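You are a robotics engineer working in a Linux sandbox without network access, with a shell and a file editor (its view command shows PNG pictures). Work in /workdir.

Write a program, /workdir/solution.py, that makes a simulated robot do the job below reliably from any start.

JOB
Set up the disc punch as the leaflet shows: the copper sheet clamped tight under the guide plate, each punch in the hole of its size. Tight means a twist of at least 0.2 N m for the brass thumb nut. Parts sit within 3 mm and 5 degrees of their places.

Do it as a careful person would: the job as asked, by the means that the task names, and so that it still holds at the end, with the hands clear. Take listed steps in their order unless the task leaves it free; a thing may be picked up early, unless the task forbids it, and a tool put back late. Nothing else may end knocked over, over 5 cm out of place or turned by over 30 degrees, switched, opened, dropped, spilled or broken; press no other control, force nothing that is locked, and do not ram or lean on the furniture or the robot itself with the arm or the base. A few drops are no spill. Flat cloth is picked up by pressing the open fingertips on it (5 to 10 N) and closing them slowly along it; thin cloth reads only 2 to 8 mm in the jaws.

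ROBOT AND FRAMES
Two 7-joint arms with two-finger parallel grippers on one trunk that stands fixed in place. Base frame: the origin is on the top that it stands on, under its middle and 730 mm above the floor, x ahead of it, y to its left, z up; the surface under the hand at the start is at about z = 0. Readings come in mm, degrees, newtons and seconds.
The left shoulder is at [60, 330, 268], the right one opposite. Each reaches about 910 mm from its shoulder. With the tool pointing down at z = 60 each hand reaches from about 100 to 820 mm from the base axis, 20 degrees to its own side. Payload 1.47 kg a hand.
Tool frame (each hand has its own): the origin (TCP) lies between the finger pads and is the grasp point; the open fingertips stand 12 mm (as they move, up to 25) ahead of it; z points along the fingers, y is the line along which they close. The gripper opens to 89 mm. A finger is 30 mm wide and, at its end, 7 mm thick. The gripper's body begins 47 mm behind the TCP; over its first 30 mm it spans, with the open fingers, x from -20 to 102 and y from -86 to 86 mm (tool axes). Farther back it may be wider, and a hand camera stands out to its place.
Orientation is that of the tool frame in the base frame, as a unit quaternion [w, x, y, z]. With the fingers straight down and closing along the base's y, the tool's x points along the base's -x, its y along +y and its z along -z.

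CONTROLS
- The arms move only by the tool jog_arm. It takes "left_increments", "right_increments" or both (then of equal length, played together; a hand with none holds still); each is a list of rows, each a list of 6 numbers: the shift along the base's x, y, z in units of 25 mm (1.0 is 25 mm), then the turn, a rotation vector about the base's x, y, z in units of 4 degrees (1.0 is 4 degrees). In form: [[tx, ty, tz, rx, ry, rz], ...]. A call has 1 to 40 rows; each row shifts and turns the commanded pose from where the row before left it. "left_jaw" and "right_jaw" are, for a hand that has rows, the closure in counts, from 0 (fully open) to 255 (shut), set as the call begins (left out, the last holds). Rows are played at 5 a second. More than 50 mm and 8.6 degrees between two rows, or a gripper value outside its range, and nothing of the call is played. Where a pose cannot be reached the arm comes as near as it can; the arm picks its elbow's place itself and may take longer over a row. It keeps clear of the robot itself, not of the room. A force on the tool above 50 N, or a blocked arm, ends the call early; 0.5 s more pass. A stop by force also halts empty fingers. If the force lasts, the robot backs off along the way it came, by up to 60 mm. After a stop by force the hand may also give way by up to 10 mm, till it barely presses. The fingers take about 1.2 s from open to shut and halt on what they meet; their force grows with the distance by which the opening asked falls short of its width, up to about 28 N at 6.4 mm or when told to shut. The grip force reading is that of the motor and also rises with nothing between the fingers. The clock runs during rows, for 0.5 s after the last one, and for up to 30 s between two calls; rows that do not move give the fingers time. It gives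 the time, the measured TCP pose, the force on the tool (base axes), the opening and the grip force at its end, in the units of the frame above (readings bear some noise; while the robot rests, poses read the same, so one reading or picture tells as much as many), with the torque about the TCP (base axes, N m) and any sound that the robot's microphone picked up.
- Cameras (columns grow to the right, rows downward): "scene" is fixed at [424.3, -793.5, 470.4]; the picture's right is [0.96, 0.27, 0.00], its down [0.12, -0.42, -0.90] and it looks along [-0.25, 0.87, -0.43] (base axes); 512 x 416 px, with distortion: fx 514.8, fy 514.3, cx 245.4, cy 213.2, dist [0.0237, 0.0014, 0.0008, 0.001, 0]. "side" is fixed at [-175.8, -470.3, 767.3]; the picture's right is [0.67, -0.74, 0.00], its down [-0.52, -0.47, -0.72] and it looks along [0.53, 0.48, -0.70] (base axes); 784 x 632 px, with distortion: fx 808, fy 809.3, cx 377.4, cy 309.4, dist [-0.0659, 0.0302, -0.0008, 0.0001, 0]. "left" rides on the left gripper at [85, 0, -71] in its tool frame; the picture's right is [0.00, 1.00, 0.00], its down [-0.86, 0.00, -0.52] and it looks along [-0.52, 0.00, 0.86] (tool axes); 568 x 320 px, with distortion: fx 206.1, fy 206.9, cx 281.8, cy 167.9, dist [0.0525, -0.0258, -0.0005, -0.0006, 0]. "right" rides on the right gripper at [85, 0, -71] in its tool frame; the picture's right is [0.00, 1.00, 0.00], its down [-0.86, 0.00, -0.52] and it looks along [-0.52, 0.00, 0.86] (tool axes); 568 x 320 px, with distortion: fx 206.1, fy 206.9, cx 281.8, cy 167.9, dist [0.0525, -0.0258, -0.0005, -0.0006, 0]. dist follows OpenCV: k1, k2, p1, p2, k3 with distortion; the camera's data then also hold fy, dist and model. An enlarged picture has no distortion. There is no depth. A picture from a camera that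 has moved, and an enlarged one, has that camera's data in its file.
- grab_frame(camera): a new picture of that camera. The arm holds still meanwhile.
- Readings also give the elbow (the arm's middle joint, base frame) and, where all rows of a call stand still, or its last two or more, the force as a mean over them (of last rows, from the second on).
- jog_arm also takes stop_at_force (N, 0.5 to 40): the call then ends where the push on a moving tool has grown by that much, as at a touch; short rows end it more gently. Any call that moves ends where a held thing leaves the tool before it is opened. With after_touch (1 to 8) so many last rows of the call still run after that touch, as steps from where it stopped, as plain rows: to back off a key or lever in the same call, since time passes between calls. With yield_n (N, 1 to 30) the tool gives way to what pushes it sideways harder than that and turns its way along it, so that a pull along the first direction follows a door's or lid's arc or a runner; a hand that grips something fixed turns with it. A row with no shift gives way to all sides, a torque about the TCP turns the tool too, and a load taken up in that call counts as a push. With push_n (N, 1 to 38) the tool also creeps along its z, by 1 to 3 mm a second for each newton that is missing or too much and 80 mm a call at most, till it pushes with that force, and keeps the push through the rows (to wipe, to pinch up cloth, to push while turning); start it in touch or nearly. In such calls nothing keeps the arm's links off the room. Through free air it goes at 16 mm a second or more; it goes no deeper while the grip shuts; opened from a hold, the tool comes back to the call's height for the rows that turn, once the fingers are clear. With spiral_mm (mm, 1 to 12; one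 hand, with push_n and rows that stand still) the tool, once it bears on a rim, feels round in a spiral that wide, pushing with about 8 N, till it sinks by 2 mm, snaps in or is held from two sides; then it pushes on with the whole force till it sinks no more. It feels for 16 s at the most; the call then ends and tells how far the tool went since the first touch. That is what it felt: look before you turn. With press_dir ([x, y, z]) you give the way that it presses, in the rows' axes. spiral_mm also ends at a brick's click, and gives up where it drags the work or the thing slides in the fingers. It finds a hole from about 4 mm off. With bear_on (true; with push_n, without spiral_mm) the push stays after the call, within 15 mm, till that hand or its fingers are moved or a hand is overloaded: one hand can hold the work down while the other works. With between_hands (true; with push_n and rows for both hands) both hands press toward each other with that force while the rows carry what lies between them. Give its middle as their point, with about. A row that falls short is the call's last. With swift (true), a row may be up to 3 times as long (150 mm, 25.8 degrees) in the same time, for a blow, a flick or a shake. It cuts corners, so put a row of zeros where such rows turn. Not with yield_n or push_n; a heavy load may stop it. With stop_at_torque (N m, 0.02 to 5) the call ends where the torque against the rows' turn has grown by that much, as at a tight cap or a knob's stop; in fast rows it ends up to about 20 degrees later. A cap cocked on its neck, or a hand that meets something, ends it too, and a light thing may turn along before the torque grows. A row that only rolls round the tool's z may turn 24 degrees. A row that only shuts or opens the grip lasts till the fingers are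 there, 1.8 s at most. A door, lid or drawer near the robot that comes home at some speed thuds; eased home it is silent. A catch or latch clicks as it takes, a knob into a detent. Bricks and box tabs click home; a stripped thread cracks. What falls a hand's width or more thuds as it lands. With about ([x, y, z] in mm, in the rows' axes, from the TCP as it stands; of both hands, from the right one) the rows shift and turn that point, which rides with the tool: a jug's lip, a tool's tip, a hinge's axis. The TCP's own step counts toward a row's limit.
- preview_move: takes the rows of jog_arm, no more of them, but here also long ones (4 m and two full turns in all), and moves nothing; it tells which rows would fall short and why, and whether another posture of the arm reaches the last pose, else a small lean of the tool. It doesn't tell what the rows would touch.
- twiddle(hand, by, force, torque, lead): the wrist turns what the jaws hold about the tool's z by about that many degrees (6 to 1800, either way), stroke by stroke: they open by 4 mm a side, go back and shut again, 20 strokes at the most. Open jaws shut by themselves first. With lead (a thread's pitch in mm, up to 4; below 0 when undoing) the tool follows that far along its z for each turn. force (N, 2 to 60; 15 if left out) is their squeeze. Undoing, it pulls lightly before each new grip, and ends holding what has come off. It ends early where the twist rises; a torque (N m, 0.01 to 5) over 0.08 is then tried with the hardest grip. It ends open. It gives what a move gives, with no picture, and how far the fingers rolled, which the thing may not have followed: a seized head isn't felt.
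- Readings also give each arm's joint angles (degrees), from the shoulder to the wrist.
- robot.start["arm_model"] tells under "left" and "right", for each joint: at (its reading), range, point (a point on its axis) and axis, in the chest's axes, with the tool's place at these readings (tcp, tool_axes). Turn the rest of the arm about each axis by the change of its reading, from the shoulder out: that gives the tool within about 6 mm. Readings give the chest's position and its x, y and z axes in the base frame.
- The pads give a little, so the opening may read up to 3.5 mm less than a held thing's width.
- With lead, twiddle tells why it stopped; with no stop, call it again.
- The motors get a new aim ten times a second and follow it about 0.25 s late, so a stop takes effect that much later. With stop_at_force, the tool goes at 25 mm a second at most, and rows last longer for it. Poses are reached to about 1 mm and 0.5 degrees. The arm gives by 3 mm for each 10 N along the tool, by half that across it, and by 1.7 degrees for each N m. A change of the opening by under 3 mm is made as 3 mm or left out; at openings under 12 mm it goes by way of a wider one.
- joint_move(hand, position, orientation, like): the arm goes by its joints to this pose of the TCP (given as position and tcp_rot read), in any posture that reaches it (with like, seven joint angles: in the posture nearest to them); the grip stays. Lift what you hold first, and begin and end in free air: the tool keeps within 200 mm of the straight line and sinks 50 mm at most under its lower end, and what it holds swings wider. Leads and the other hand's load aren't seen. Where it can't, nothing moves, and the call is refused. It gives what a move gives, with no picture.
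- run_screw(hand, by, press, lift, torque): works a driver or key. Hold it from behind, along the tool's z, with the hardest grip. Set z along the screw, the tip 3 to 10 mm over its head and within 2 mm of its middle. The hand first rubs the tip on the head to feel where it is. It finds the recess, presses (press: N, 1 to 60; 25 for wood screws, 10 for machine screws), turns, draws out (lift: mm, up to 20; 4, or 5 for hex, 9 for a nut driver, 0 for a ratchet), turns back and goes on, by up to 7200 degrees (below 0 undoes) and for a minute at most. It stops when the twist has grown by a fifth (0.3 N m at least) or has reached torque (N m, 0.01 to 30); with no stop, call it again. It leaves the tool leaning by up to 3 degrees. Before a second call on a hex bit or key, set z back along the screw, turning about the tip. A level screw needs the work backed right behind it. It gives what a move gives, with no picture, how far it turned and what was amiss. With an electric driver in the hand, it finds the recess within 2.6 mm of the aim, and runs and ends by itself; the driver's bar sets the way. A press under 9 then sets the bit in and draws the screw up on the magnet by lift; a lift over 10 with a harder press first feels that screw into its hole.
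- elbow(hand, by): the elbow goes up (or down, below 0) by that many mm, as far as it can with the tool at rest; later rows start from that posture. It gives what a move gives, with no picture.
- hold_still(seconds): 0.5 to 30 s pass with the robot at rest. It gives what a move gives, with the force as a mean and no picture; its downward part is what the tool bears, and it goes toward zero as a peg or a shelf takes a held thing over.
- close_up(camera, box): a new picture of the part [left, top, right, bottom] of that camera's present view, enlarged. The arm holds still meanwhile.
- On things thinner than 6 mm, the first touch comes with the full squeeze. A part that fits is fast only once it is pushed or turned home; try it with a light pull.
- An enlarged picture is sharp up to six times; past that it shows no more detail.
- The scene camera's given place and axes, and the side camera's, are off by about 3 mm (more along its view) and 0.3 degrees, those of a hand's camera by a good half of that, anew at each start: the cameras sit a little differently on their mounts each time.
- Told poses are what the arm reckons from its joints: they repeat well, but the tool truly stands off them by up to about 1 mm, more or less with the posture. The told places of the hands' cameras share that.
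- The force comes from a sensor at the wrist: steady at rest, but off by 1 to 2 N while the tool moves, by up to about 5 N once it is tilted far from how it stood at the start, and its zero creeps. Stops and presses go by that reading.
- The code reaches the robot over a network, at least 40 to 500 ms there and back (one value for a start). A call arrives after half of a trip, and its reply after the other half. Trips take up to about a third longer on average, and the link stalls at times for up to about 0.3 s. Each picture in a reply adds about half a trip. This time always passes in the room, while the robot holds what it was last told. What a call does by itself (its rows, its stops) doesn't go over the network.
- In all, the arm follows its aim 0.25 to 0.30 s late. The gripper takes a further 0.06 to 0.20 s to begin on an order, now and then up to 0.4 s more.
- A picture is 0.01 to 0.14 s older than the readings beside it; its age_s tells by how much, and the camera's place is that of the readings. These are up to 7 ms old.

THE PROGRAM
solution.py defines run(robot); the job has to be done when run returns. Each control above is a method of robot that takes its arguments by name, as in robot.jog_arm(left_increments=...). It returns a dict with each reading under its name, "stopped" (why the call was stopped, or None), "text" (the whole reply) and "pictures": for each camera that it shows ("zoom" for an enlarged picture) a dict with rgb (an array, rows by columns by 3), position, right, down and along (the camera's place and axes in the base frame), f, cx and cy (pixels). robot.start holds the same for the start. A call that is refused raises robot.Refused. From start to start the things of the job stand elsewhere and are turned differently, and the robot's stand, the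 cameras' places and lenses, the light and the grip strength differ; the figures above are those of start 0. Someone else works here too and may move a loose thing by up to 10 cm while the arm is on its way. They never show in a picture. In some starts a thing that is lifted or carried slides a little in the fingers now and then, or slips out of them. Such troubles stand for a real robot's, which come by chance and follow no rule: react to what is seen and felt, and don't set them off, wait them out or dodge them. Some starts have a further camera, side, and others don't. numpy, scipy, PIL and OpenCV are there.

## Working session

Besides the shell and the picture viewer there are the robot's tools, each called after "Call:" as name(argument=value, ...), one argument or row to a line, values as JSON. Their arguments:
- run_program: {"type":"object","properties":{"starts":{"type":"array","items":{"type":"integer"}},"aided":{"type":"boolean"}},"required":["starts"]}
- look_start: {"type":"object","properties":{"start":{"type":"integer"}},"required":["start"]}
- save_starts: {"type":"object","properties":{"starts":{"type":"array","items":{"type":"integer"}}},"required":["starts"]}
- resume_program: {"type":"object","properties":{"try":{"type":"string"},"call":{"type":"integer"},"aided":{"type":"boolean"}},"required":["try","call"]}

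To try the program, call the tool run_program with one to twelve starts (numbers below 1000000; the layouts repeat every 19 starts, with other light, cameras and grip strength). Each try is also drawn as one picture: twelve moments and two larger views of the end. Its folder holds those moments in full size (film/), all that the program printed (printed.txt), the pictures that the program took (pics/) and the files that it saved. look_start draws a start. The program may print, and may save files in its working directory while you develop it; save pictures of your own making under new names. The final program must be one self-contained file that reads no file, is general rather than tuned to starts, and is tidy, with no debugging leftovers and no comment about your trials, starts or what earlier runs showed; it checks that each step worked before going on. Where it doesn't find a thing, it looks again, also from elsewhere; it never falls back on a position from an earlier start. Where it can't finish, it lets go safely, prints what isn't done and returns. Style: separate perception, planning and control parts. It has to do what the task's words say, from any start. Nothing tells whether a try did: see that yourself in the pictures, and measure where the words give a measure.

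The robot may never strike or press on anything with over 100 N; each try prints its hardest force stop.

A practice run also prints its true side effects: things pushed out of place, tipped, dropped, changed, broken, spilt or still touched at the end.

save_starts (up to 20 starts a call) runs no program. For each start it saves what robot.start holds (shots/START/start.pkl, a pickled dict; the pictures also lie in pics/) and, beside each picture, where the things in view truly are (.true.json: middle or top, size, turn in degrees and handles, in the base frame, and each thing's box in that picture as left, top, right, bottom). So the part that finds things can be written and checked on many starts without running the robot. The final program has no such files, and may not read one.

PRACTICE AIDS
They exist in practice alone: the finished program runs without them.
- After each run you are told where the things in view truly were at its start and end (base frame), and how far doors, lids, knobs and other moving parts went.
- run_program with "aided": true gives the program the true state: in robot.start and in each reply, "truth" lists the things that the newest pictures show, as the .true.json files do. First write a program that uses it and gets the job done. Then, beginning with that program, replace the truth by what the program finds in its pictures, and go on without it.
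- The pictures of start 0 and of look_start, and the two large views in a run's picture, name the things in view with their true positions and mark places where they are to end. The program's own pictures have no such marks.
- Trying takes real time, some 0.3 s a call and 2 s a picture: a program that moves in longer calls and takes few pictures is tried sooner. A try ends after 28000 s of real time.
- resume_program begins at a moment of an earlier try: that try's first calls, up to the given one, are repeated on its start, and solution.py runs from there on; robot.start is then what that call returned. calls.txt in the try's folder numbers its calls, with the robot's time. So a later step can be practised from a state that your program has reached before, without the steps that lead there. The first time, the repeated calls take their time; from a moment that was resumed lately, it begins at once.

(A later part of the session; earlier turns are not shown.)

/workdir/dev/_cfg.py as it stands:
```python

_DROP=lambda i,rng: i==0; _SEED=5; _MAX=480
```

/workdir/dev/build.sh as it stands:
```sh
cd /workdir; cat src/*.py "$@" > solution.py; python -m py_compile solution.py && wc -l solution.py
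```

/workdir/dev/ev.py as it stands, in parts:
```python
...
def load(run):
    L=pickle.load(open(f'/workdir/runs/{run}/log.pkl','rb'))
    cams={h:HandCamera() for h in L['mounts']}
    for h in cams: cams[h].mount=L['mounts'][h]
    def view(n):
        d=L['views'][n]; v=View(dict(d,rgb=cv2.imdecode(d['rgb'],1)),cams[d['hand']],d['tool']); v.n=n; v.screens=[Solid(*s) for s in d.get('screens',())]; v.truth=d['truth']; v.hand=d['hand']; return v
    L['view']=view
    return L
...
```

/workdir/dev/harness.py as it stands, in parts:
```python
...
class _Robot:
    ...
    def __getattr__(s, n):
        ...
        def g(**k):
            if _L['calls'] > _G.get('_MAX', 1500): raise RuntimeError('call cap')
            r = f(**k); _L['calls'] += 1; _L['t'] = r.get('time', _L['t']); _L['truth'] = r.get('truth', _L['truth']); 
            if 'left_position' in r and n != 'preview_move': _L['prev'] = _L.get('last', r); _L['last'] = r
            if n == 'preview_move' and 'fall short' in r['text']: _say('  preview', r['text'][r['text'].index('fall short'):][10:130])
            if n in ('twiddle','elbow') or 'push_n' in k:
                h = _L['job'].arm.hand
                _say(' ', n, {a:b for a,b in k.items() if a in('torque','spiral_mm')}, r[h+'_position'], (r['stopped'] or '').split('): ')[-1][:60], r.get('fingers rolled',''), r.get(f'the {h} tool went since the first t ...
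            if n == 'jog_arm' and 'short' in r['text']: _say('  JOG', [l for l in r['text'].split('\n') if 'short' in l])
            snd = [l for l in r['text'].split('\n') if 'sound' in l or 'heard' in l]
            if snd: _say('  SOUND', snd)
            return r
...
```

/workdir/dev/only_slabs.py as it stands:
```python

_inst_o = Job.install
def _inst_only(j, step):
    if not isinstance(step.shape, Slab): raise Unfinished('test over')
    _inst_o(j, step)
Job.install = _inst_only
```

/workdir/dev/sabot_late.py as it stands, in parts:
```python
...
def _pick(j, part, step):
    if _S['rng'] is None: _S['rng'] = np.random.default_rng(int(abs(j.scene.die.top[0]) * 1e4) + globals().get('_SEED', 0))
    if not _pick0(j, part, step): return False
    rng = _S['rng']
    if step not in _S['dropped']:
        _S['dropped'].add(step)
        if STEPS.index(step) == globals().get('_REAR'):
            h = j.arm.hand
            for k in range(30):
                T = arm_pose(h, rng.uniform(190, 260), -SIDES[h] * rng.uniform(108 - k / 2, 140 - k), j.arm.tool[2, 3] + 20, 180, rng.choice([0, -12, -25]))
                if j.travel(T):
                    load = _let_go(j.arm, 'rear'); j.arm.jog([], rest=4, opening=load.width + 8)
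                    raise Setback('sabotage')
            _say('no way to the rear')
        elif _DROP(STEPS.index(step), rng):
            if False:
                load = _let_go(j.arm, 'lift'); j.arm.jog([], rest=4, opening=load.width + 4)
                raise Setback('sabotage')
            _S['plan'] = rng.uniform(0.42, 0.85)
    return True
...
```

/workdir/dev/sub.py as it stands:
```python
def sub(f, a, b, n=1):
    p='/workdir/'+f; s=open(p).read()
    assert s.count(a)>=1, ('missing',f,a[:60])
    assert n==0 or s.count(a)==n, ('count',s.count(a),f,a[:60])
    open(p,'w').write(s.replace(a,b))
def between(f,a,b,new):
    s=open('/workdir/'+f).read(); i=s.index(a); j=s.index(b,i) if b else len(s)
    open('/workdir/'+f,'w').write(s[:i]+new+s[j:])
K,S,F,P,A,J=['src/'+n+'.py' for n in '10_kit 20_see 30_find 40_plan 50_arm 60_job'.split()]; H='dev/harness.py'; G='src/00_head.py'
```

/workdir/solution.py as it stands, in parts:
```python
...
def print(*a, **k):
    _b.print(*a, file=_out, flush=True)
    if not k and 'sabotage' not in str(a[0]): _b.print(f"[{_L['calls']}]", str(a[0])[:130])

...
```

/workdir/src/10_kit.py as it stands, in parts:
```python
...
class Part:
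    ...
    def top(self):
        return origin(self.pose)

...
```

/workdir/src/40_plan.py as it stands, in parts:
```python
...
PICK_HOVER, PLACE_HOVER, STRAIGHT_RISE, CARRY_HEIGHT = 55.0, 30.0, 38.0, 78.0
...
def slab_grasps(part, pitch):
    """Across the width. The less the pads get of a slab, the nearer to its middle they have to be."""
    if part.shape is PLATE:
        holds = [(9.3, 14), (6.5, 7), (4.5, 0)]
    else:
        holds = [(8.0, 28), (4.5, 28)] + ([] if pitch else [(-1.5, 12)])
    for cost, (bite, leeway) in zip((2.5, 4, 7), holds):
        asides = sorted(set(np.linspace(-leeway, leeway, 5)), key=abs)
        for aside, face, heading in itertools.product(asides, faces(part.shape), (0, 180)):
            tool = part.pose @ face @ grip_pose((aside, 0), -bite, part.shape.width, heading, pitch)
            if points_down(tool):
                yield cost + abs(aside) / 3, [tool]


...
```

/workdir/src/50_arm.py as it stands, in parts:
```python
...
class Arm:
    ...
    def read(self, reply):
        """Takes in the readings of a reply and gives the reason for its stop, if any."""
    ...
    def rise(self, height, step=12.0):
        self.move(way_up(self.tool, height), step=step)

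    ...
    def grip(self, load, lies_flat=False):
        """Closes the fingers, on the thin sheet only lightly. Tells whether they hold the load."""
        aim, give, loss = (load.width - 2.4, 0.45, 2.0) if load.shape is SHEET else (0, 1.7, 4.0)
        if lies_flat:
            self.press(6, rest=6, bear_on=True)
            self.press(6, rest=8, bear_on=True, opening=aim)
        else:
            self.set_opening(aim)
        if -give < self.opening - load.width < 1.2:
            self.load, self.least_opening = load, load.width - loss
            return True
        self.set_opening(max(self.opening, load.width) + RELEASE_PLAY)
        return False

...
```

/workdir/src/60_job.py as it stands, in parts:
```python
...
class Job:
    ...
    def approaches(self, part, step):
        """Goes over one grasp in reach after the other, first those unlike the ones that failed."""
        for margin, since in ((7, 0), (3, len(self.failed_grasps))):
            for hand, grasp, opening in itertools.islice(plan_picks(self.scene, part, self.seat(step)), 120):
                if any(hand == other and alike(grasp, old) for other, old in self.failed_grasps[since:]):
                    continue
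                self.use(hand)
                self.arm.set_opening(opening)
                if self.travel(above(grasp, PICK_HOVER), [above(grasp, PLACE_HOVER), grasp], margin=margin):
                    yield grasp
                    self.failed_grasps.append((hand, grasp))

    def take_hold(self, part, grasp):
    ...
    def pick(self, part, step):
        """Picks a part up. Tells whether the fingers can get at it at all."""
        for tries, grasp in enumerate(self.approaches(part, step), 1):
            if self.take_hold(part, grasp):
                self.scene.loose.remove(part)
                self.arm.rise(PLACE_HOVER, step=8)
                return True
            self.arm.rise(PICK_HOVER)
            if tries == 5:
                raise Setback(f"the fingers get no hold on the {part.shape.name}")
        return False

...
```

Call:
run_program(
  starts=[20,24,27,35],
  aided=true,
)

```text
start 20: the program ran to its end; ended at 456 s after 279 calls; force stops 0; side effects: none; picture: runs/053_start20/film.png
truly, at the start (base frame, mm): copper sheet middle [279.0, 186.0, 17.0], turned -88.0 degrees; guide plate middle [379.0, 189.0, 21.0], turned -88.0 degrees; ten millimetre punch middle [334.0, -222.0, 35.0], turned -82.0 degrees; twelve millimetre punch middle [344.0, -294.0, 35.0], turned -82.0 degrees; fourteen millimetre punch middle [339.0, -258.0, 35.0], turned -82.0 degrees; sixteen millimetre punch middle [195.0, -148.0, 30.0], turned 14.0 degrees; nineteen millimetre punch middle [190.0, -101.0, 30.0], turned -153.0 degrees; twenty-two millimetre punch middle [253.0, -241.0, 30.0], turned -147.0 degrees; twenty-five millimetre punch middle [211.0, -55.0, 30.0], turned 80.0 degrees; brass thumb nut middle [226.0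, 41.0, 9.0], turned 95.0 degrees; brass thumb nut middle [397.0, -117.0, 9.0], turned 32.0 degrees; punch leaflet middle [532.0, -48.0, 133.0], turned -90.0 degrees; punch stand middle [360.0, -237.0, 10.0], turned -82.0 degrees; plate rest middle [329.0, 188.0, 8.0], turned -88.0 degrees; blue t-shirt middle [288.0, -548.0, 27.0], its own corners (two of the hem, then the upper outer ends) [[337.0, -493.0, 39.0], [338.0, -644.0, 6.0], [192.0, -563.0, 5.0], [320.0, -474.0, 31.0]], the middle of its top edge [333.0, -482.0, 6.0], 25% lying open
truly, at the end (base frame, mm): copper sheet middle [318.0, -49.0, 27.0], turned -90.0 degrees; guide plate middle [318.0, -48.0, 33.0], turned -90.0 degrees; ten millimetre punch middle [334.0, -222.0, 35.0], turned -82.0 degrees; twelve millimetre punch middle [344.0, -294.0, 35.0], turned -82.0 degrees; fourteen millimetre punch middle [339.0, -258.0, 35.0], turned -82.0 degrees; sixteen millimetre punch middle [195.0, -148.0, 30.0], turned 14.0 degrees; nineteen millimetre punch middle [190.0, -101.0, 30.0], turned -153.0 degrees; twenty-two millimetre punch middle [253.0, -241.0, 30.0], turned -147.0 degrees; twenty-five millimetre punch middle [211.0, -55.0, 30.0], turned 80.0 degrees; brass thumb nut middle [226.0, 41.0, 9.0], turned 95.0 degrees; brass thumb nut middle [397.0, -117.0, 9.0], turned 32.0 degrees; blue t-shirt middle [288.0, -548.0, 27.0], its own corners (two of the hem, then the upper outer ends) [[337.0, -493.0, 39.0], [338.0, -644.0, 6.0], [192.0, -563.0, 5.0], [320.0, -474.0, 31.0]], the middle of its top edge [333.0, -482.0, 6.0], 25% lying open; shirt tray middle [190.0, -556.0, 20.0], turned -90.0 degrees; gold end ball middle [190.0, 542.0, 7.0], turned -90.0 degrees; pendant bar middle [343.0, 688.0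, 53.0], turned -90.0 degrees; gold end ball middle [194.0, 484.0, 7.0], turned -90.0 degrees
[191] Setback: the guide plate left the fingers.
[274] Stopped, since test over. Not done: put on the thumb nut, put on the thumb nut, put on the 25 mm punch, put on the 22 mm punch, pu
[279] cpu 26s

start 24: the program ran to its end; ended at 836 s after 481 calls; force stops 0; side effects: none; picture: runs/053_start24/film.png
truly, at the start (base frame, mm): copper sheet middle [304.0, 188.0, 17.0], turned -66.0 degrees; guide plate middle [396.0, 228.0, 21.0], turned -66.0 degrees; ten millimetre punch middle [354.0, -245.0, 35.0], turned -90.0 degrees; twelve millimetre punch middle [354.0, -317.0, 35.0], turned -90.0 degrees; fourteen millimetre punch middle [354.0, -281.0, 35.0], turned -90.0 degrees; sixteen millimetre punch middle [445.0, -188.0, 30.0], turned 110.0 degrees; nineteen millimetre punch middle [268.0, -110.0, 30.0], turned 3.0 degrees; twenty-two millimetre punch middle [343.0, -70.0, 30.0], turned 108.0 degrees; twenty-five millimetre punch middle [227.0, -175.0, 30.0], turned 171.0 degrees; brass thumb nut middle [243.0, -242.0, 9.0], turned -173.0 degrees; brass thumb nut middle [330.0, -21.0, 9.0], turned 75.0 degrees; punch leaflet middle [580.0, -134.0, 133.0], turned -86.0 degrees; punch stand middle [378.0, -263.0, 10.0], turned -90.0 degrees; blue t-shirt middle [388.0, -548.0, 27.0], its own corners (two of the hem, then the upper outer ends) [[437.0, -493.0, 39.0], [438.0, -644.0, 6.0], [292.0, -563.0, 5.0], [420.0, -474.0, 31.0]], the middle of its top edge [433.0, -482.0, 6.0], 25% lying open; plate rest middle [350.0, 208.0, 8.0], turned -66.0 degrees; shirt tray middle [290.0, -556.0, 20.0], turned -90.0 degrees
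truly, at the end (base frame, mm): copper sheet middle [346.0, 39.0, 1.0], turned -95.0 degrees; guide plate middle [396.0, 228.0, 21.0], turned -66.0 degrees; ten millimetre punch middle [354.0, -245.0, 35.0], turned -90.0 degrees; twelve millimetre punch middle [354.0, -317.0, 35.0], turned -90.0 degrees; fourteen millimetre punch middle [354.0, -281.0, 35.0], turned -90.0 degrees; sixteen millimetre punch middle [445.0, -188.0, 30.0], turned 110.0 degrees; nineteen millimetre punch middle [268.0, -110.0, 30.0], turned 3.0 degrees; twenty-two millimetre punch middle [343.0, -70.0, 30.0], turned 108.0 degrees; twenty-five millimetre punch middle [227.0, -175.0, 30.0], turned 171.0 degrees; brass thumb nut middle [243.0, -242.0, 9.0], turned -173.0 degrees; brass thumb nut middle [303.0, -23.0, 9.0], turned -17.0 degrees; punch stand middle [378.0, -263.0, 10.0], turned -90.0 degrees; blue t-shirt middle [388.0, -548.0, 27.0], its own corners (two of the hem, then the upper outer ends) [[437.0, -493.0, 39.0], [438.0, -644.0, 6.0], [292.0, -563.0, 5.0], [420.0, -474.0, 31.0]], the middle of its top edge [433.0, -482.0, 6.0], 25% lying open; gold end ball middle [290.0, 542.0, 7.0], turned -90.0 degrees; gold end ball middle [294.0, 484.0, 7.0], turned -90.0 degrees; black drum bead middle [300.0, 408.0, 7.0], turned -90.0 degrees
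[170] Setback: the copper sheet left the fingers.
[242] Setback: the copper sheet left the fingers.
[314] Setback: the copper sheet left the fingers.
[386] Setback: the copper sheet left the fingers.
[455] Setback: the copper sheet left the fingers.
   return "fall short" not in self.robot.preview_move(**{f"{self.hand}_increments": rows})["text"]
                               ~~~~~~~~~~~~~~~~~~~~~~~^^^^^^^^^^^^^^^^^^^^^^^^^^^^^^^^^^^^^
  File "solution.py", line 2042, in g
    if _L['calls'] > _G.get('_MAX', 1500): raise RuntimeError('call cap')
                                           ^^^^^^^^^^^^^^^^^^^^^^^^^^^^^^
RuntimeError: call cap

[481] cpu 61s

start 27: the program ran to its end; ended at 520 s after 290 calls; force stops 0; side effects: none; picture: runs/053_start27/film.png
truly, at the start (base frame, mm): copper sheet middle [210.0, 194.0, 17.0], turned -82.0 degrees; guide plate middle [309.0, 208.0, 21.0], turned -82.0 degrees; ten millimetre punch middle [300.0, -232.0, 35.0], turned -98.0 degrees; twelve millimetre punch middle [290.0, -303.0, 35.0], turned -98.0 degrees; fourteen millimetre punch middle [295.0, -268.0, 35.0], turned -98.0 degrees; sixteen millimetre punch middle [186.0, -140.0, 30.0], turned 34.0 degrees; nineteen millimetre punch middle [197.0, -302.0, 30.0], turned 130.0 degrees; twenty-two millimetre punch middle [82.0, -203.0, 30.0], turned -26.0 degrees; twenty-five millimetre punch middle [86.0, -71.0, 30.0], turned 170.0 degrees; brass thumb nut middle [202.0, -39.0, 9.0], turned 171.0 degrees; brass thumb nut middle [201.0, 25.0, 9.0], turned 110.0 degrees; punch leaflet middle [516.0, -64.0, 133.0], turned -86.0 degrees; blue t-shirt middle [288.0, -548.0, 27.0], its own corners (two of the hem, then the upper outer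 ends) [[337.0, -493.0, 39.0], [338.0, -644.0, 6.0], [192.0, -563.0, 5.0], [320.0, -474.0, 31.0]], the middle of its top edge [333.0, -482.0, 6.0], 25% lying open; plate rest middle [259.0, 201.0, 8.0], turned -82.0 degrees; punch stand middle [322.0, -253.0, 10.0], turned -98.0 degrees; shirt tray middle [190.0, -556.0, 20.0], turned -90.0 degrees
truly, at the end (base frame, mm): copper sheet middle [318.0, -48.0, 27.0], turned -90.0 degrees; guide plate middle [318.0, -49.0, 33.0], turned -90.0 degrees; ten millimetre punch middle [300.0, -232.0, 35.0], turned -98.0 degrees; twelve millimetre punch middle [290.0, -303.0, 35.0], turned -98.0 degrees; fourteen millimetre punch middle [295.0, -268.0, 35.0], turned -98.0 degrees; sixteen millimetre punch middle [186.0, -140.0, 30.0], turned 34.0 degrees; nineteen millimetre punch middle [197.0, -302.0, 30.0], turned 130.0 degrees; twenty-two millimetre punch middle [82.0, -203.0, 30.0], turned -26.0 degrees; twenty-five millimetre punch middle [86.0, -71.0, 30.0], turned 170.0 degrees; brass thumb nut middle [202.0, -39.0, 9.0], turned 171.0 degrees; brass thumb nut middle [201.0, 25.0, 9.0], turned 110.0 degrees; blue t-shirt middle [288.0, -548.0, 27.0], its own corners (two of the hem, then the upper outer ends) [[337.0, -493.0, 39.0], [338.0, -644.0, 6.0], [192.0, -563.0, 5.0], [320.0, -474.0, 31.0]], the middle of its top edge [333.0, -482.0, 6.0], 25% lying open; shirt tray middle [190.0, -556.0, 20.0], turned -90.0 degrees; gold end ball middle [190.0, 542.0, 7.0], turned -90.0 degrees; purple t-shirt middle [97.0, -565.0, 24.0], its own corners (two of the hem, then the upper outer ends) [[52.0, -543.0, 5.0], [84.0, -547.0, 6.0], [35.0, -534.0, 7.0], [127.0, -619.0, 5.0]], the middle of its top edge [104.0, -496.0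, 6.0], 28% lying open; pendant leaflet middle [531.0, 547.0, 133.0], turned -90.0 degrees
[159] Setback: the copper sheet is no longer where it was.
[285] Stopped, since test over. Not done: put on the thumb nut, put on the thumb nut, put on the 25 mm punch, put on the 22 mm punch, pu
[290] cpu 25s

start 35: the program ran to its end; ended at 459 s after 263 calls; force stops 0; side effects: none; picture: runs/053_start35/film.png
truly, at the start (base frame, mm): copper sheet middle [360.0, 147.0, 17.0], turned -94.0 degrees; guide plate middle [460.0, 141.0, 21.0], turned -94.0 degrees; ten millimetre punch middle [426.0, -315.0, 35.0], turned -81.0 degrees; twelve millimetre punch middle [437.0, -387.0, 35.0], turned -81.0 degrees; fourteen millimetre punch middle [431.0, -351.0, 35.0], turned -81.0 degrees; sixteen millimetre punch middle [403.0, 27.0, 30.0], turned 29.0 degrees; nineteen millimetre punch middle [366.0, -354.0, 30.0], turned -123.0 degrees; twenty-two millimetre punch middle [316.0, 22.0, 30.0], turned 13.0 degrees; twenty-five millimetre punch middle [183.0, -91.0, 30.0], turned -66.0 degrees; brass thumb nut middle [253.0, -165.0, 9.0], turned -140.0 degrees; brass thumb nut middle [295.0, -40.0, 9.0], turned 150.0 degrees; punch leaflet middle [632.0, -98.0, 133.0], turned -90.0 degrees; blue t-shirt middle [388.0, -598.0, 27.0], its own corners (two of the hem, then the upper outer ends) [[437.0, -543.0, 39.0], [438.0, -694.0, 6.0], [292.0, -613.0, 5.0], [420.0, -524.0, 31.0]], the middle of its top edge [433.0, -532.0, 6.0], 25% lying open; punch stand middle [452.0, -329.0, 10.0], turned -81.0 degrees; plate rest middle [410.0, 144.0, 8.0], turned -94.0 degrees; shirt tray middle [290.0, -606.0, 20.0], turned -90.0 degrees
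truly, at the end (base frame, mm): copper sheet middle [418.0, -99.0, 27.0], turned -90.0 degrees; guide plate middle [418.0, -99.0, 33.0], turned -90.0 degrees; ten millimetre punch middle [426.0, -315.0, 35.0], turned -81.0 degrees; twelve millimetre punch middle [437.0, -387.0, 35.0], turned -81.0 degrees; fourteen millimetre punch middle [431.0, -351.0, 35.0], turned -81.0 degrees; sixteen millimetre punch middle [403.0, 27.0, 30.0], turned 29.0 degrees; nineteen millimetre punch middle [366.0, -354.0, 30.0], turned -123.0 degrees; twenty-two millimetre punch middle [316.0, 22.0, 30.0], turned 13.0 degrees; twenty-five millimetre punch middle [183.0, -91.0, 30.0], turned -66.0 degrees; brass thumb nut middle [253.0, -165.0, 9.0], turned -140.0 degrees; brass thumb nut middle [295.0, -40.0, 9.0], turned 150.0 degrees; purple t-shirt middle [197.0, -615.0, 24.0], its own corners (two of the hem, then the upper outer ends) [[152.0, -593.0, 5.0], [184.0, -597.0, 6.0], [135.0, -584.0, 7.0], [227.0, -669.0, 5.0]], the middle of its top edge [204.0, -546.0, 6.0], 28% lying open; shirt tray middle [290.0, -606.0, 20.0], turned -90.0 degrees; gold end ball middle [290.0, 492.0, 7.0], turned -90.0 degrees; blue t-shirt middle [388.0, -598.0, 27.0], its own corners (two of the hem, then the upper outer ends) [[437.0, -543.0, 39.0], [438.0, -694.0, 6.0], [292.0, -613.0, 5.0], [420.0, -524.0, 31.0]], the middle of its top edge [433.0, -532.0, 6.0], 25% lying open; gold end ball middle [294.0, 434.0, 7.0], turned -90.0 degrees
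[258] Stopped, since test over. Not done: put on the thumb nut, put on the thumb nut, put on the 25 mm punch, put on the 22 mm punch, pu
[263] cpu 29s
```

```bash
cd /workdir && cp dev/solution_v051.txt solution.py; for s in 20 27 35; do echo "== $s"; grep -h "SABOT\|identify.*copper\|^.*grip .*copper\|Setback: the\|set_down\|drag" runs/053_start$s/trace.txt | tail -n +3 | cut -c1-150; done; echo == 24; sed -n '/SABOT/,$p' runs/053_start24/trace.txt | grep -v "elbow\|INSTALL\|count_parts" | head -32 | cut -c1-170
```

```text
== 20
[87|158] SABOTAGE copper sheet route 9/17 [317.3  67.6  92.5] h91 p-0
[138|242] identify #3 [316.3  61.2  37. ] -> copper sheet [317.   63.9  29.4] yaw89.4 tilt29.0 q0.95 err[-0.1 -1.3  0. ] ttilt29
[148|253] identify #5 [317.   63.9  29.4] -> copper sheet [316.9  64.1  29.4] yaw89.3 tilt28.9 q0.91 err[-0.1 -1.2 -0. ] ttilt29
[158|268] grip True left copper sheet [317.3  71.2  41.3] h89 p29 w58.0 f5.6
Setback: the guide plate left the fingers.
== 27
[87|158] SABOTAGE copper sheet route 9/17 [280.2  68.6 110.6] h94 p-15
[140|246] identify #4 [259.3  59.4  17. ] -> copper sheet [255.2  61.3   5.1] yaw85.0 tilt7.8 q0.93 err[-0.7 -0.7 -0.4] ttilt8
[150|270] grip False left copper sheet [252.1  61.   25.4] h85 p-0 w62.6 f0.1
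Setback: the copper sheet is no longer where it was.
[207|367] identify #8 [256.6  57.1  17. ] -> copper sheet [253.7  61.2   1. ] yaw84.3 tilt0.0 q0.91 err[-0.3  0.2 -0.5] ttilt0
[223|402] grip False right copper sheet [255.3  76.6  22.6] h-96 p-0 w62.6 f0.0
[236|433] grip True left copper sheet [254.7  65.6  26.2] h84 p30 w57.6 f5.9
== 35
[88|163] SABOTAGE copper sheet route 11/17 [413.4 -15.3 108.2] h89 p0
[195|326] identify #5 [414.5 -59.6  37. ] -> copper sheet [410.3 -62.2  45. ] yaw94.4 tilt18.3 q0.87 err[-0.7 -0.  -0.5] ttilt18
[204|337] identify #7 [410.3 -62.2  45. ] -> copper sheet [410.3 -62.3  45.3] yaw94.4 tilt18.4 q0.89 err[-0.7 -0.1 -0.2] ttilt18
[218|371] grip True right copper sheet [410.3 -66.6  58.2] h-85 p18 w58.1 f4.5
== 24
[89|170] SABOTAGE copper sheet route 11/17 [394.3  32.8  95.9] h97 p-0
Setback: sabotage.
[138|247] identify #4 [357.1   5.8  17. ] -> copper sheet [357.5   7.1   5.2] yaw84.1 tilt7.4 q0.92 err[-0.4 -0.9 -0.3] ttilt8
[148|281] touch gap 7.5 [0.3, 0.1, 0.0] was [-0.4, -0.3, -0.5] stopped in row 12 (lef
[149|284]   jog_arm {} [329.7, 36.2, 29.5]   
[150|286] drag copper sheet [348.4  40.9   5.2] yaw84.1 tilt7.4 q0.92 [320.4  35.2  82.2] h15 p-35
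[159|297] identify #5 [348.4  40.9   5.2] -> copper sheet [350.8  37.2   1. ] yaw84.0 tilt0.0 q0.88 err[ 0.8  0.2 -0.5] ttilt0
[163|304] follow_up #6 d[-0.6  0.2 -0.1] q0.92 err[ 0.2  0.4 -0.6] ttilt0
[169|313] grip True left copper sheet [352.4  69.5  26.1] h84 p30 w57.6 f3.8
Setback: the copper sheet left the fingers.
[217|387] identify #7 [352.6  36.1   1. ] -> copper sheet [350.9  35.6   1. ] yaw84.2 tilt0.0 q0.93 err[-0.1 -1.4 -0.5] ttilt0
[227|399] identify #9 [350.9  35.6   1. ] -> copper sheet [351.   35.7   1. ] yaw84.2 tilt0.0 q0.90 err[-0.  -1.3 -0.5] ttilt0
[235|423] follow_up #10 d[-0.   1.2 -0.1] q0.91 err[-0.1 -0.1 -0.6] ttilt0
[241|432] grip True left copper sheet [352.9  69.   25.9] h84 p30 w57.6 f4.0
Setback: the copper sheet left the fingers.
[289|509] identify #11 [352.6  36.1   1. ] -> copper sheet [350.4  36.7   1. ] yaw83.9 tilt0.0 q0.93 err[-0.6 -1.3 -0.5] ttilt0
[299|521] identify #13 [350.4  36.7   1. ] -> copper sheet [350.4  36.7   1. ] yaw83.9 tilt0.0 q0.91 err[-0.6 -1.3 -0.5] ttilt0
[307|545] follow_up #14 d[-0.   1.2 -0. ] q0.90 err[-0.6 -0.1 -0.5] ttilt0
[313|555] grip True left copper sheet [354.1  69.6  25.9] h84 p30 w57.6 f4.7
Setback: the copper sheet left the fingers.
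[361|630] identify #15 [350.3  38.9   1. ] -> copper sheet [349.3  38.1   1. ] yaw84.6 tilt0.0 q0.90 err[ 0.3 -0.9 -0.5] ttilt0
[371|642] identify #17 [349.3  38.1   1. ] -> copper sheet [349.4  38.2   1. ] yaw84.6 tilt0.0 q0.89 err[ 0.4 -0.8 -0.5] ttilt0
[379|666] follow_up #18 d[-0.1  1.4 -0.3] q0.91 err[ 0.3  0.6 -0.8] ttilt0
[385|676] grip True left copper sheet [353.3  71.   26.1] h85 p30 w57.6 f3.9
Setback: the copper sheet left the fingers.
[433|750] identify #19 [347.6  36.6  10. ] -> copper sheet [347.6  37.9   1. ] yaw85.1 tilt0.0 q0.92 err[-0.4 -1.1 -0.5] ttilt0
[443|762] identify #21 [347.6  37.9   1. ] -> copper sheet [347.6  37.8   1. ] yaw85.0 tilt0.0 q0.89 err[-0.4 -1.2 -0.5] ttilt0
[451|786] follow_up #22 d[-0.2  1.1 -0.2] q0.93 err[-0.6 -0.1 -0.7] ttilt0
[454|793] grip True left copper sheet [352.   70.7  25.9] h85 p30 w57.6 f4.5
Setback: the copper sheet left the fingers.
cpu 61s
```

```bash
cd /workdir && cat src/*.py | cmp - dev/solution_v053.txt; python - <<'E'
exec(open('/workdir/dev/sub.py').read())
sub(P,"""        holds = [(8.0, 28), (4.5, 28)] + ([] if pitch else [(-1.5, 12)])
""","""        span = 28 if part.top[2] > 8 else 8  # on the table, only the very fingertips get at its edges
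        holds = [(8.0, span), (4.5, span)] + ([] if pitch else [(-1.5, 8)])
""")
sub(J,"""                    yield grasp
                    self.failed_grasps.append((hand, grasp))
""","""                    self.failed_grasps.append((hand, grasp))  # till it has lifted the part
                    yield grasp
""")
sub(J,"""                self.arm.rise(PLACE_HOVER, step=8)
                return True
""","""                self.arm.rise(PLACE_HOVER, step=8)
                self.failed_grasps.pop()
                return True
""")
sub(A,"(load.width - 2.4, 0.45, 2.0)","(load.width - 2.4, 0.75, 2.0)")
sub(H,"r[h+'_position'], (r['stopped']","r[h+'_position'], r[h+'_gripper_width'], (r['stopped']")
E
sed -i 's/rng.uniform(0.42, 0.85)/rng.uniform(0.56, 0.74)/' dev/sabot_late.py; sh dev/build.sh dev/harness.py dev/_cfg.py dev/sabot_late.py dev/only_slabs.py
```

```text
2184 solution.py
```

Call:
run_program(
  starts=[24,27,28,30],
  aided=true,
)

```text
start 24: the program ran to its end; ended at 838 s after 439 calls; force stops 0; side effects: none; picture: runs/054_start24/film.png
truly, at the start (base frame, mm): copper sheet middle [304.0, 188.0, 17.0], turned -66.0 degrees; guide plate middle [396.0, 228.0, 21.0], turned -66.0 degrees; ten millimetre punch middle [354.0, -245.0, 35.0], turned -90.0 degrees; twelve millimetre punch middle [354.0, -317.0, 35.0], turned -90.0 degrees; fourteen millimetre punch middle [354.0, -281.0, 35.0], turned -90.0 degrees; sixteen millimetre punch middle [445.0, -188.0, 30.0], turned 110.0 degrees; nineteen millimetre punch middle [268.0, -110.0, 30.0], turned 3.0 degrees; twenty-two millimetre punch middle [343.0, -70.0, 30.0], turned 108.0 degrees; twenty-five millimetre punch middle [227.0, -175.0, 30.0], turned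 171.0 degrees; brass thumb nut middle [243.0, -242.0, 9.0], turned -173.0 degrees; brass thumb nut middle [330.0, -21.0, 9.0], turned 75.0 degrees; punch leaflet middle [580.0, -134.0, 133.0], turned -86.0 degrees; punch stand middle [378.0, -263.0, 10.0], turned -90.0 degrees; blue t-shirt middle [388.0, -548.0, 27.0], its own corners (two of the hem, then the upper outer ends) [[437.0, -493.0, 39.0], [438.0, -644.0, 6.0], [292.0, -563.0, 5.0], [420.0, -474.0, 31.0]], the middle of its top edge [433.0, -482.0, 6.0], 25% lying open; plate rest middle [350.0, 208.0, 8.0], turned -66.0 degrees; shirt tray middle [290.0, -556.0, 20.0], turned -90.0 degrees
truly, at the end (base frame, mm): copper sheet middle [418.0, -49.0, 27.0], turned -90.0 degrees; guide plate middle [418.0, -49.0, 33.0], turned -90.0 degrees; ten millimetre punch middle [354.0, -245.0, 35.0], turned -90.0 degrees; twelve millimetre punch middle [354.0, -317.0, 35.0], turned -90.0 degrees; fourteen millimetre punch middle [354.0, -281.0, 35.0], turned -90.0 degrees; sixteen millimetre punch middle [445.0, -188.0, 30.0], turned 110.0 degrees; nineteen millimetre punch middle [268.0, -110.0, 30.0], turned 3.0 degrees; twenty-two millimetre punch middle [343.0, -70.0, 30.0], turned 108.0 degrees; twenty-five millimetre punch middle [227.0, -175.0, 30.0], turned 171.0 degrees; brass thumb nut middle [243.0, -242.0, 9.0], turned -173.0 degrees; brass thumb nut middle [330.0, -21.0, 9.0], turned 75.0 degrees; purple t-shirt middle [197.0, -565.0, 24.0], its own corners (two of the hem, then the upper outer ends) [[152.0, -543.0, 5.0], [184.0, -547.0, 6.0], [135.0, -534.0, 7.0], [227.0, -619.0, 5.0]], the middle of its top edge [204.0, -496.0, 6.0], 28% lying open; shirt tray middle [290.0, -556.0, 20.0], turned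 -90.0 degrees; gold end ball middle [290.0, 542.0, 7.0], turned -90.0 degrees; blue t-shirt middle [388.0, -548.0, 27.0], its own corners (two of the hem, then the upper outer ends) [[437.0, -493.0, 39.0], [438.0, -644.0, 6.0], [292.0, -563.0, 5.0], [420.0, -474.0, 31.0]], the middle of its top edge [433.0, -482.0, 6.0], 25% lying open; gold end ball middle [294.0, 484.0, 7.0], turned -90.0 degrees
[89] Setback: the copper sheet left the fingers.
[160] Setback: the copper sheet left the fingers.
[291] Setback: the fingers get no hold on the copper sheet.
[434] Stopped, since test over. Not done: put on the thumb nut, put on the thumb nut, put on the 25 mm punch, put on the 22 mm punch, pu
[439] cpu 41s

start 27: the program ran to its end; ended at 957 s after 481 calls; force stops 0; side effects: none; picture: runs/054_start27/film.png
truly, at the start (base frame, mm): copper sheet middle [210.0, 194.0, 17.0], turned -82.0 degrees; guide plate middle [309.0, 208.0, 21.0], turned -82.0 degrees; ten millimetre punch middle [300.0, -232.0, 35.0], turned -98.0 degrees; twelve millimetre punch middle [290.0, -303.0, 35.0], turned -98.0 degrees; fourteen millimetre punch middle [295.0, -268.0, 35.0], turned -98.0 degrees; sixteen millimetre punch middle [186.0, -140.0, 30.0], turned 34.0 degrees; nineteen millimetre punch middle [197.0, -302.0, 30.0], turned 130.0 degrees; twenty-two millimetre punch middle [82.0, -203.0, 30.0], turned -26.0 degrees; twenty-five millimetre punch middle [86.0, -71.0, 30.0], turned 170.0 degrees; brass thumb nut middle [202.0, -39.0, 9.0], turned 171.0 degrees; brass thumb nut middle [201.0, 25.0, 9.0], turned 110.0 degrees; punch leaflet middle [516.0, -64.0, 133.0], turned -86.0 degrees; blue t-shirt middle [288.0, -548.0, 27.0], its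 own corners (two of the hem, then the upper outer ends) [[337.0, -493.0, 39.0], [338.0, -644.0, 6.0], [192.0, -563.0, 5.0], [320.0, -474.0, 31.0]], the middle of its top edge [333.0, -482.0, 6.0], 25% lying open; plate rest middle [259.0, 201.0, 8.0], turned -82.0 degrees; punch stand middle [322.0, -253.0, 10.0], turned -98.0 degrees; shirt tray middle [190.0, -556.0, 20.0], turned -90.0 degrees
truly, at the end (base frame, mm): copper sheet middle [269.0, 69.0, 6.0], turned -102.0 degrees; guide plate middle [309.0, 208.0, 21.0], turned -82.0 degrees; ten millimetre punch middle [300.0, -232.0, 35.0], turned -98.0 degrees; twelve millimetre punch middle [290.0, -303.0, 35.0], turned -98.0 degrees; fourteen millimetre punch middle [295.0, -268.0, 35.0], turned -98.0 degrees; sixteen millimetre punch middle [186.0, -140.0, 30.0], turned 34.0 degrees; nineteen millimetre punch middle [197.0, -302.0, 30.0], turned 130.0 degrees; twenty-two millimetre punch middle [82.0, -203.0, 30.0], turned -26.0 degrees; twenty-five millimetre punch middle [86.0, -71.0, 30.0], turned 170.0 degrees; brass thumb nut middle [202.0, -39.0, 9.0], turned 171.0 degrees; brass thumb nut middle [201.0, 25.0, 9.0], turned 112.0 degrees; blue t-shirt middle [288.0, -548.0, 27.0], its own corners (two of the hem, then the upper outer ends) [[337.0, -493.0, 39.0], [338.0, -644.0, 6.0], [192.0, -563.0, 5.0], [320.0, -474.0, 31.0]], the middle of its top edge [333.0, -482.0, 6.0], 25% lying open; shirt tray middle [190.0, -556.0, 20.0], turned -90.0 degrees; gold end ball middle [190.0, 542.0, 7.0], turned -90.0 degrees; purple t-shirt middle [97.0, -565.0, 24.0], its own corners (two of the hem, then the upper outer ends) [[52.0, -543.0, 5.0], [84.0, -547.0, 6.0], [35.0, -534.0, 7.0], [127.0, -619.0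, 5.0]], the middle of its top edge [104.0, -496.0, 6.0], 28% lying open; pendant leaflet middle [531.0, 547.0, 133.0], turned -90.0 degrees
[326] Setback: the copper sheet is no longer where it was.
[391] Setback: the copper sheet left the fingers.
, in move
    stop = self.jog(poses, **options)
  File "solution.py", line 1389, in jog
    stop = self.read(self.robot.jog_arm(**options))
                     ~~~~~~~~~~~~~~~~~~^^^^^^^^^^^
  File "solution.py", line 2044, in g
    if _L['calls'] > _G.get('_MAX', 1500): raise RuntimeError('call cap')
                                           ^^^^^^^^^^^^^^^^^^^^^^^^^^^^^^
RuntimeError: call cap

[481] cpu 40s

start 28: the program ran to its end; ended at 616 s after 344 calls; force stops 0; side effects: none; picture: runs/054_start28/film.png
truly, at the start (base frame, mm): copper sheet middle [271.0, 152.0, 17.0], turned -67.0 degrees; guide plate middle [363.0, 190.0, 21.0], turned -67.0 degrees; ten millimetre punch middle [428.0, -271.0, 35.0], turned -81.0 degrees; twelve millimetre punch middle [439.0, -343.0, 35.0], turned -81.0 degrees; fourteen millimetre punch middle [433.0, -307.0, 35.0], turned -81.0 degrees; sixteen millimetre punch middle [304.0, -75.0, 30.0], turned -119.0 degrees; nineteen millimetre punch middle [335.0, -145.0, 30.0], turned -43.0 degrees; twenty-two millimetre punch middle [218.0, -127.0, 30.0], turned 14.0 degrees; twenty-five millimetre punch middle [478.0, -149.0, 30.0], turned 160.0 degrees; brass thumb nut middle [282.0, -27.0, 9.0], turned 41.0 degrees; brass thumb nut middle [461.0, 124.0, 9.0], turned 103.0 degrees; punch stand middle [454.0, -285.0, 10.0], turned -81.0 degrees; plate rest middle [317.0, 171.0, 8.0], turned -67.0 degrees; blue t-shirt middle [388.0, -548.0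, 27.0], its own corners (two of the hem, then the upper outer ends) [[437.0, -493.0, 39.0], [438.0, -644.0, 6.0], [292.0, -563.0, 5.0], [420.0, -474.0, 31.0]], the middle of its top edge [433.0, -482.0, 6.0], 25% lying open; punch leaflet middle [632.0, -48.0, 133.0], turned -90.0 degrees; green round bead middle [363.0, 352.0, 8.0], turned -90.0 degrees
truly, at the end (base frame, mm): copper sheet middle [418.0, -48.0, 27.0], turned -89.0 degrees; guide plate middle [418.0, -49.0, 33.0], turned -90.0 degrees; ten millimetre punch middle [428.0, -271.0, 35.0], turned -81.0 degrees; twelve millimetre punch middle [439.0, -343.0, 35.0], turned -81.0 degrees; fourteen millimetre punch middle [433.0, -307.0, 35.0], turned -81.0 degrees; sixteen millimetre punch middle [304.0, -75.0, 30.0], turned -119.0 degrees; nineteen millimetre punch middle [335.0, -145.0, 30.0], turned -43.0 degrees; twenty-two millimetre punch middle [218.0, -127.0, 30.0], turned 14.0 degrees; twenty-five millimetre punch middle [478.0, -149.0, 30.0], turned 160.0 degrees; brass thumb nut middle [282.0, -27.0, 9.0], turned 41.0 degrees; brass thumb nut middle [461.0, 124.0, 9.0], turned 103.0 degrees; purple t-shirt middle [197.0, -565.0, 24.0], its own corners (two of the hem, then the upper outer ends) [[152.0, -543.0, 5.0], [184.0, -547.0, 6.0], [135.0, -534.0, 7.0], [227.0, -619.0, 5.0]], the middle of its top edge [204.0, -496.0, 6.0], 28% lying open; shirt tray middle [290.0, -556.0, 20.0], turned -90.0 degrees; gold end ball middle [290.0, 542.0, 7.0], turned -90.0 degrees; blue t-shirt middle [388.0, -548.0, 27.0], its own corners (two of the hem, then the upper outer ends) [[437.0, -493.0, 39.0], [438.0, -644.0, 6.0], [292.0, -563.0, 5.0], [420.0, -474.0, 31.0]], the middle of its top edge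 [433.0, -482.0, 6.0], 25% lying open; gold end ball middle [294.0, 484.0, 7.0], turned -90.0 degrees
[174] Setback: the copper sheet left the fingers.
[243] Setback: the copper sheet left the fingers.
[339] Stopped, since test over. Not done: put on the thumb nut, put on the thumb nut, put on the 25 mm punch, put on the 22 mm punch, pu
[344] cpu 31s

start 30: the program ran to its end; ended at 851 s after 481 calls; force stops 0; side effects: none; picture: runs/054_start30/film.png
truly, at the start (base frame, mm): copper sheet middle [162.0, 174.0, 17.0], turned -82.0 degrees; guide plate middle [261.0, 188.0, 21.0], turned -82.0 degrees; ten millimetre punch middle [203.0, -285.0, 35.0], turned -85.0 degrees; twelve millimetre punch middle [209.0, -357.0, 35.0], turned -85.0 degrees; fourteen millimetre punch middle [206.0, -321.0, 35.0], turned -85.0 degrees; sixteen millimetre punch middle [344.0, -113.0, 30.0], turned -92.0 degrees; nineteen millimetre punch middle [161.0, -51.0, 30.0], turned -96.0 degrees; twenty-two millimetre punch middle [143.0, -276.0, 30.0], turned -152.0 degrees; twenty-five millimetre punch middle [204.0, -167.0, 30.0], turned -25.0 degrees; brass thumb nut middle [83.0, -131.0, 9.0], turned 167.0 degrees; brass thumb nut middle [346.0, -336.0, 9.0], turned -13.0 degrees; punch leaflet middle [482.0, -48.0, 133.0], turned -90.0 degrees; blue t-shirt middle [238.0, -548.0, 27.0], its own corners (two of the hem, then the upper outer ends) [[286.0, -493.0, 39.0], [288.0, -644.0, 6.0], [142.0, -563.0, 5.0], [269.0, -474.0, 31.0]], the middle of its top edge [283.0, -482.0, 6.0], 25% lying open; shirt tray middle [140.0, -556.0, 20.0], turned -90.0 degrees; punch stand middle [228.0, -301.0, 10.0], turned -85.0 degrees
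truly, at the end (base frame, mm): copper sheet middle [121.0, 39.0, 1.0], turned -104.0 degrees; guide plate middle [261.0, 188.0, 21.0], turned -82.0 degrees; ten millimetre punch middle [203.0, -285.0, 35.0], turned -85.0 degrees; twelve millimetre punch middle [209.0, -357.0, 35.0], turned -85.0 degrees; fourteen millimetre punch middle [206.0, -321.0, 35.0], turned -85.0 degrees; sixteen millimetre punch middle [344.0, -113.0, 30.0], turned -92.0 degrees; nineteen millimetre punch middle [161.0, -51.0, 30.0], turned -96.0 degrees; twenty-two millimetre punch middle [143.0, -276.0, 30.0], turned -152.0 degrees; twenty-five millimetre punch middle [204.0, -167.0, 30.0], turned -25.0 degrees; brass thumb nut middle [83.0, -131.0, 9.0], turned 167.0 degrees; brass thumb nut middle [346.0, -336.0, 9.0], turned -13.0 degrees; blue t-shirt middle [238.0, -548.0, 27.0], its own corners (two of the hem, then the upper outer ends) [[286.0, -493.0, 39.0], [288.0, -644.0, 6.0], [142.0, -563.0, 5.0], [269.0, -474.0, 31.0]], the middle of its top edge [283.0, -482.0, 6.0], 25% lying open; plate rest middle [211.0, 181.0, 8.0], turned -82.0 degrees; punch leaflet middle [482.0, -48.0, 133.0], turned -90.0 degrees; shirt tray middle [140.0, -556.0, 20.0], turned -90.0 degrees; purple t-shirt middle [46.0, -565.0, 24.0], its own corners (two of the hem, then the upper outer ends) [[2.0, -543.0, 5.0], [34.0, -547.0, 6.0], [-16.0, -534.0, 7.0], [77.0, -619.0, 5.0]], the middle of its top edge [54.0, -496.0, 6.0], 28% lying open
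[219] Setback: the copper sheet left the fingers.
[278] Setback: the copper sheet left the fingers.
[337] Setback: the copper sheet left the fingers.
[400] Setback: the copper sheet left the fingers.
[469] Setback: the copper sheet is no longer where it was.
, in move
    stop = self.jog(poses, **options)
  File "solution.py", line 1389, in jog
    stop = self.read(self.robot.jog_arm(**options))
                     ~~~~~~~~~~~~~~~~~~^^^^^^^^^^^
  File "solution.py", line 2044, in g
    if _L['calls'] > _G.get('_MAX', 1500): raise RuntimeError('call cap')
                                           ^^^^^^^^^^^^^^^^^^^^^^^^^^^^^^
RuntimeError: call cap

[481] cpu 47s
```

```bash
cd /workdir && cp dev/solution_v051.txt solution.py; for s in 24 28 30 27; do echo "== $s"; python - runs/054_start$s/trace.txt <<'E'
import sys,re
L=open(sys.argv[1]).read().split('\n'); last=''; j=[]
for l in L:
    m=re.search(r'-> copper sheet (\[.*?\]) yaw\S+ (tilt\S+)',l)
    if m: last=re.sub(r'\.\d*','',m.group(1)+m.group(2))
    if 'jog_arm {}' in l:
        v=re.findall(r'-?\d+\.\d',l.split('{}')[1]); j.append(f"z{v[2]}w{v[3]}")
    if ' grip ' in l and 'copper' in l:
        print(l.split('|')[0],last,re.sub(r'\s+',' ',l.split('grip ')[1].replace('copper sheet','')),' '.join(j)); j=[]; last=''
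    if 'drag' in l: print(' drag'); j=[]
    if 'Setback' in l: print(' ',l[-20:])
E
done
```

```text
== 24
[86 [303 188  16]tilt0 True left [303.4 189.3 34.2] h114 p0 w58.0 f4.5 
  et left the fingers.
[159 [342  59   1 ]tilt0 True left [349. 67.6 26. ] h75 p30 w58.0 f4.2 
  et left the fingers.
[229 [340  58   1 ]tilt0 False right [341.1 57.9 19.9] h-105 p0 w63.2 f0.8 z20.2w61.9 z21.3w57.2
[247  False left [342.7 57.4 20.2] h75 p-0 w63.2 f0.7 z20.5w62.8 z21.7w57.2
[261  False left [342.3 57.3 20.2] h-105 p0 w63.2 f0.9 z20.4w63.5 z21.7w57.2
[277  False right [342.9 57.3 20. ] h75 p-0 w63.2 f0.0 z19.8w63.5 z21.2w57.2
[290  False left [349.1 66.3 26.8] h76 p30 w63.5 f0.1 
  on the copper sheet.
[350 [347  55   1 ]tilt0 False left [355.9 67.9 26.8] h74 p30 w62.8 f0.0 
 drag
[381 [329  75    1 ]tilt0 True right [328.3 75.7 21.2] h-109 p0 w57.6 f3.7 
== 28
[84 [270 151  16]tilt0 True left [270.7 151.6 30.5] h112 p-0 w58.0 f4.7 
  Setback: sabotage.
[149 [347  55    5]tilt6 False left [348.3 54.9 26.2] h103 p1 w62.8 f0.1 
[165  False right [350.5 55.5 26.5] h-78 p-1 w62.8 f0.1 
[173  True right [347.1 57.4 28.1] h-81 p-16 w58.0 f4.5 
  et left the fingers.
[237 [352  51   5]tilt6 True right [351.6 50. 28.7] h-82 p14 w58.0 f4.2 
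  et left the fingers.
[298 [421 -48  27]tilt0 True left [418.9 -49. 40.1] h90 p0 w58.0 f5.1 
== 30
[85 [161 173  17]tilt0 True left [160.8 172.2 34. ] h98 p-15 w58.0 f4.8 
  Setback: sabotage.
 drag
 drag
[206 [165  41   1 ]tilt0 False right [166. 43.4 22.7] h-104 p-0 w62.6 f0.1 
[218  True left [168.2 40.6 21.3] h77 p0 w58.0 f5.1 
  et left the fingers.
[277 [166  41   1 ]tilt0 True right [166.4 46.7 24.4] h-103 p-15 w57.6 f3.9 
  et left the fingers.
[336 [166   39   1 ]tilt0 True left [167.5 40.6 24.7] h77 p15 w57.6 f4.2 
  et left the fingers.
[399 [166  39   1 ]tilt0 True left [167.8 40.9 24.7] h-104 p-15 w57.6 f3.5 
  et left the fingers.
[463 [167  39   1 ]tilt0 False left [167. 38.8 22.5] h-103 p-0 w62.6 f0.2 
  longer where it was.
== 27
[84 [209 194  16]tilt0 True left [210.9 192.2 33.2] h98 p-15 w58.0 f8.3 
  Setback: sabotage.
[158 [267  68    5]tilt9 False right [263.4 70. 25.1] h-107 p0 w64.1 f0.2 z24.9w63.7 z26.4w56.5
[176  False left [263.1 69.6 28.1] h73 p-0 w63.4 f0.1 z23.5w65.9 z28.2w54.4
[187  False left [264.5 67.8 27.3] h-107 p0 w63.4 f0.1 z25.2w64.1 z27.3w56.2
 drag
 drag
[240 [263  67   5]tilt8 False right [260.5 69. 25.1] h-107 p0 w63.4 f0.1 z24.7w64.4 z27.0w56.2
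[256  False left [259.7 68.5 27.1] h73 p-0 w62.6 f0.0 z23.7w65.5 z27.2w54.4
[267  False left [260.1 66.7 25.1] h-107 p0 w63.4 f0.0 z25.0w63.4 z26.4w56.2
 drag
 drag
[317 [257  65   5 ]tilt7 False right [254.2 66.9 24.8] h-107 p0 w63.7 f0.3 z24.4w63.7 z26.2w56.5
  longer where it was.
[388 [256  65   1 ]tilt0 True left [258.6 72.3 26.3] h73 p30 w57.6 f7.0 
  et left the fingers.
[456 [268  69   6]tilt9 False left [264.7 69.8 27.5] h78 p-0 w63.7 f0.0 z26.2w64.1 z27.6w55.4
[474  False right [264.9 70.9 25.4] h-103 p0 w63.7 f0.5 z25.0w63.7 z26.8w56.5
```

```bash
cd /workdir && cmp solution.py dev/solution_v051.txt && echo "solution.py = v051"; cat dev/mkresume.py; grep -h INSTALL runs/054_start24/trace.txt runs/054_start30/trace.txt | tr '\n' ' ' | sed 's/INSTALL copper sheet//g'
```

```text
solution.py = v051
"""mkresume.py RUN:CALL... [extra.py...]: builds solution.py that resumes from any of these snapshots (chosen by time)"""
import pickle,sys,os,re
snaps={}
for a in sys.argv[1:]:
    if ':' not in a: continue
    run,call=a.split(':'); S=pickle.load(open(f'/workdir/runs/{run}/log.pkl','rb'))['snaps']
    c=max(k for k in S if k<=int(call)); t=int(re.search(rf'\[{c}\|(\d+)\] INSTALL',open(f'/workdir/runs/{run}/trace.txt').read())[1])
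    print(run,'snapshot at call',c,'time',t); snaps[t]=S[c]
open('/workdir/dev/_resume.py','w').write(f"\n_SNAPS={snaps!r}\ndef _gb(j):\n    _restore(j,_SNAPS[min(_SNAPS,key=lambda t:abs(t-j.arm.robot.start['time']))]); j.mishap=j.scene.die.top\nJob.get_bearings=_gb\n")
os.system('sh /workdir/dev/build.sh dev/harness.py dev/_resume.py '+' '.join(a for a in sys.argv[1:] if ':' not in a))
[68|136]  [140|257]  [199|347]  [330|634]  [398|758] INSTALL guide plate [66|128]  [128|226]  [258|485]  [317|574]  [376|663]  [439|775]  
```

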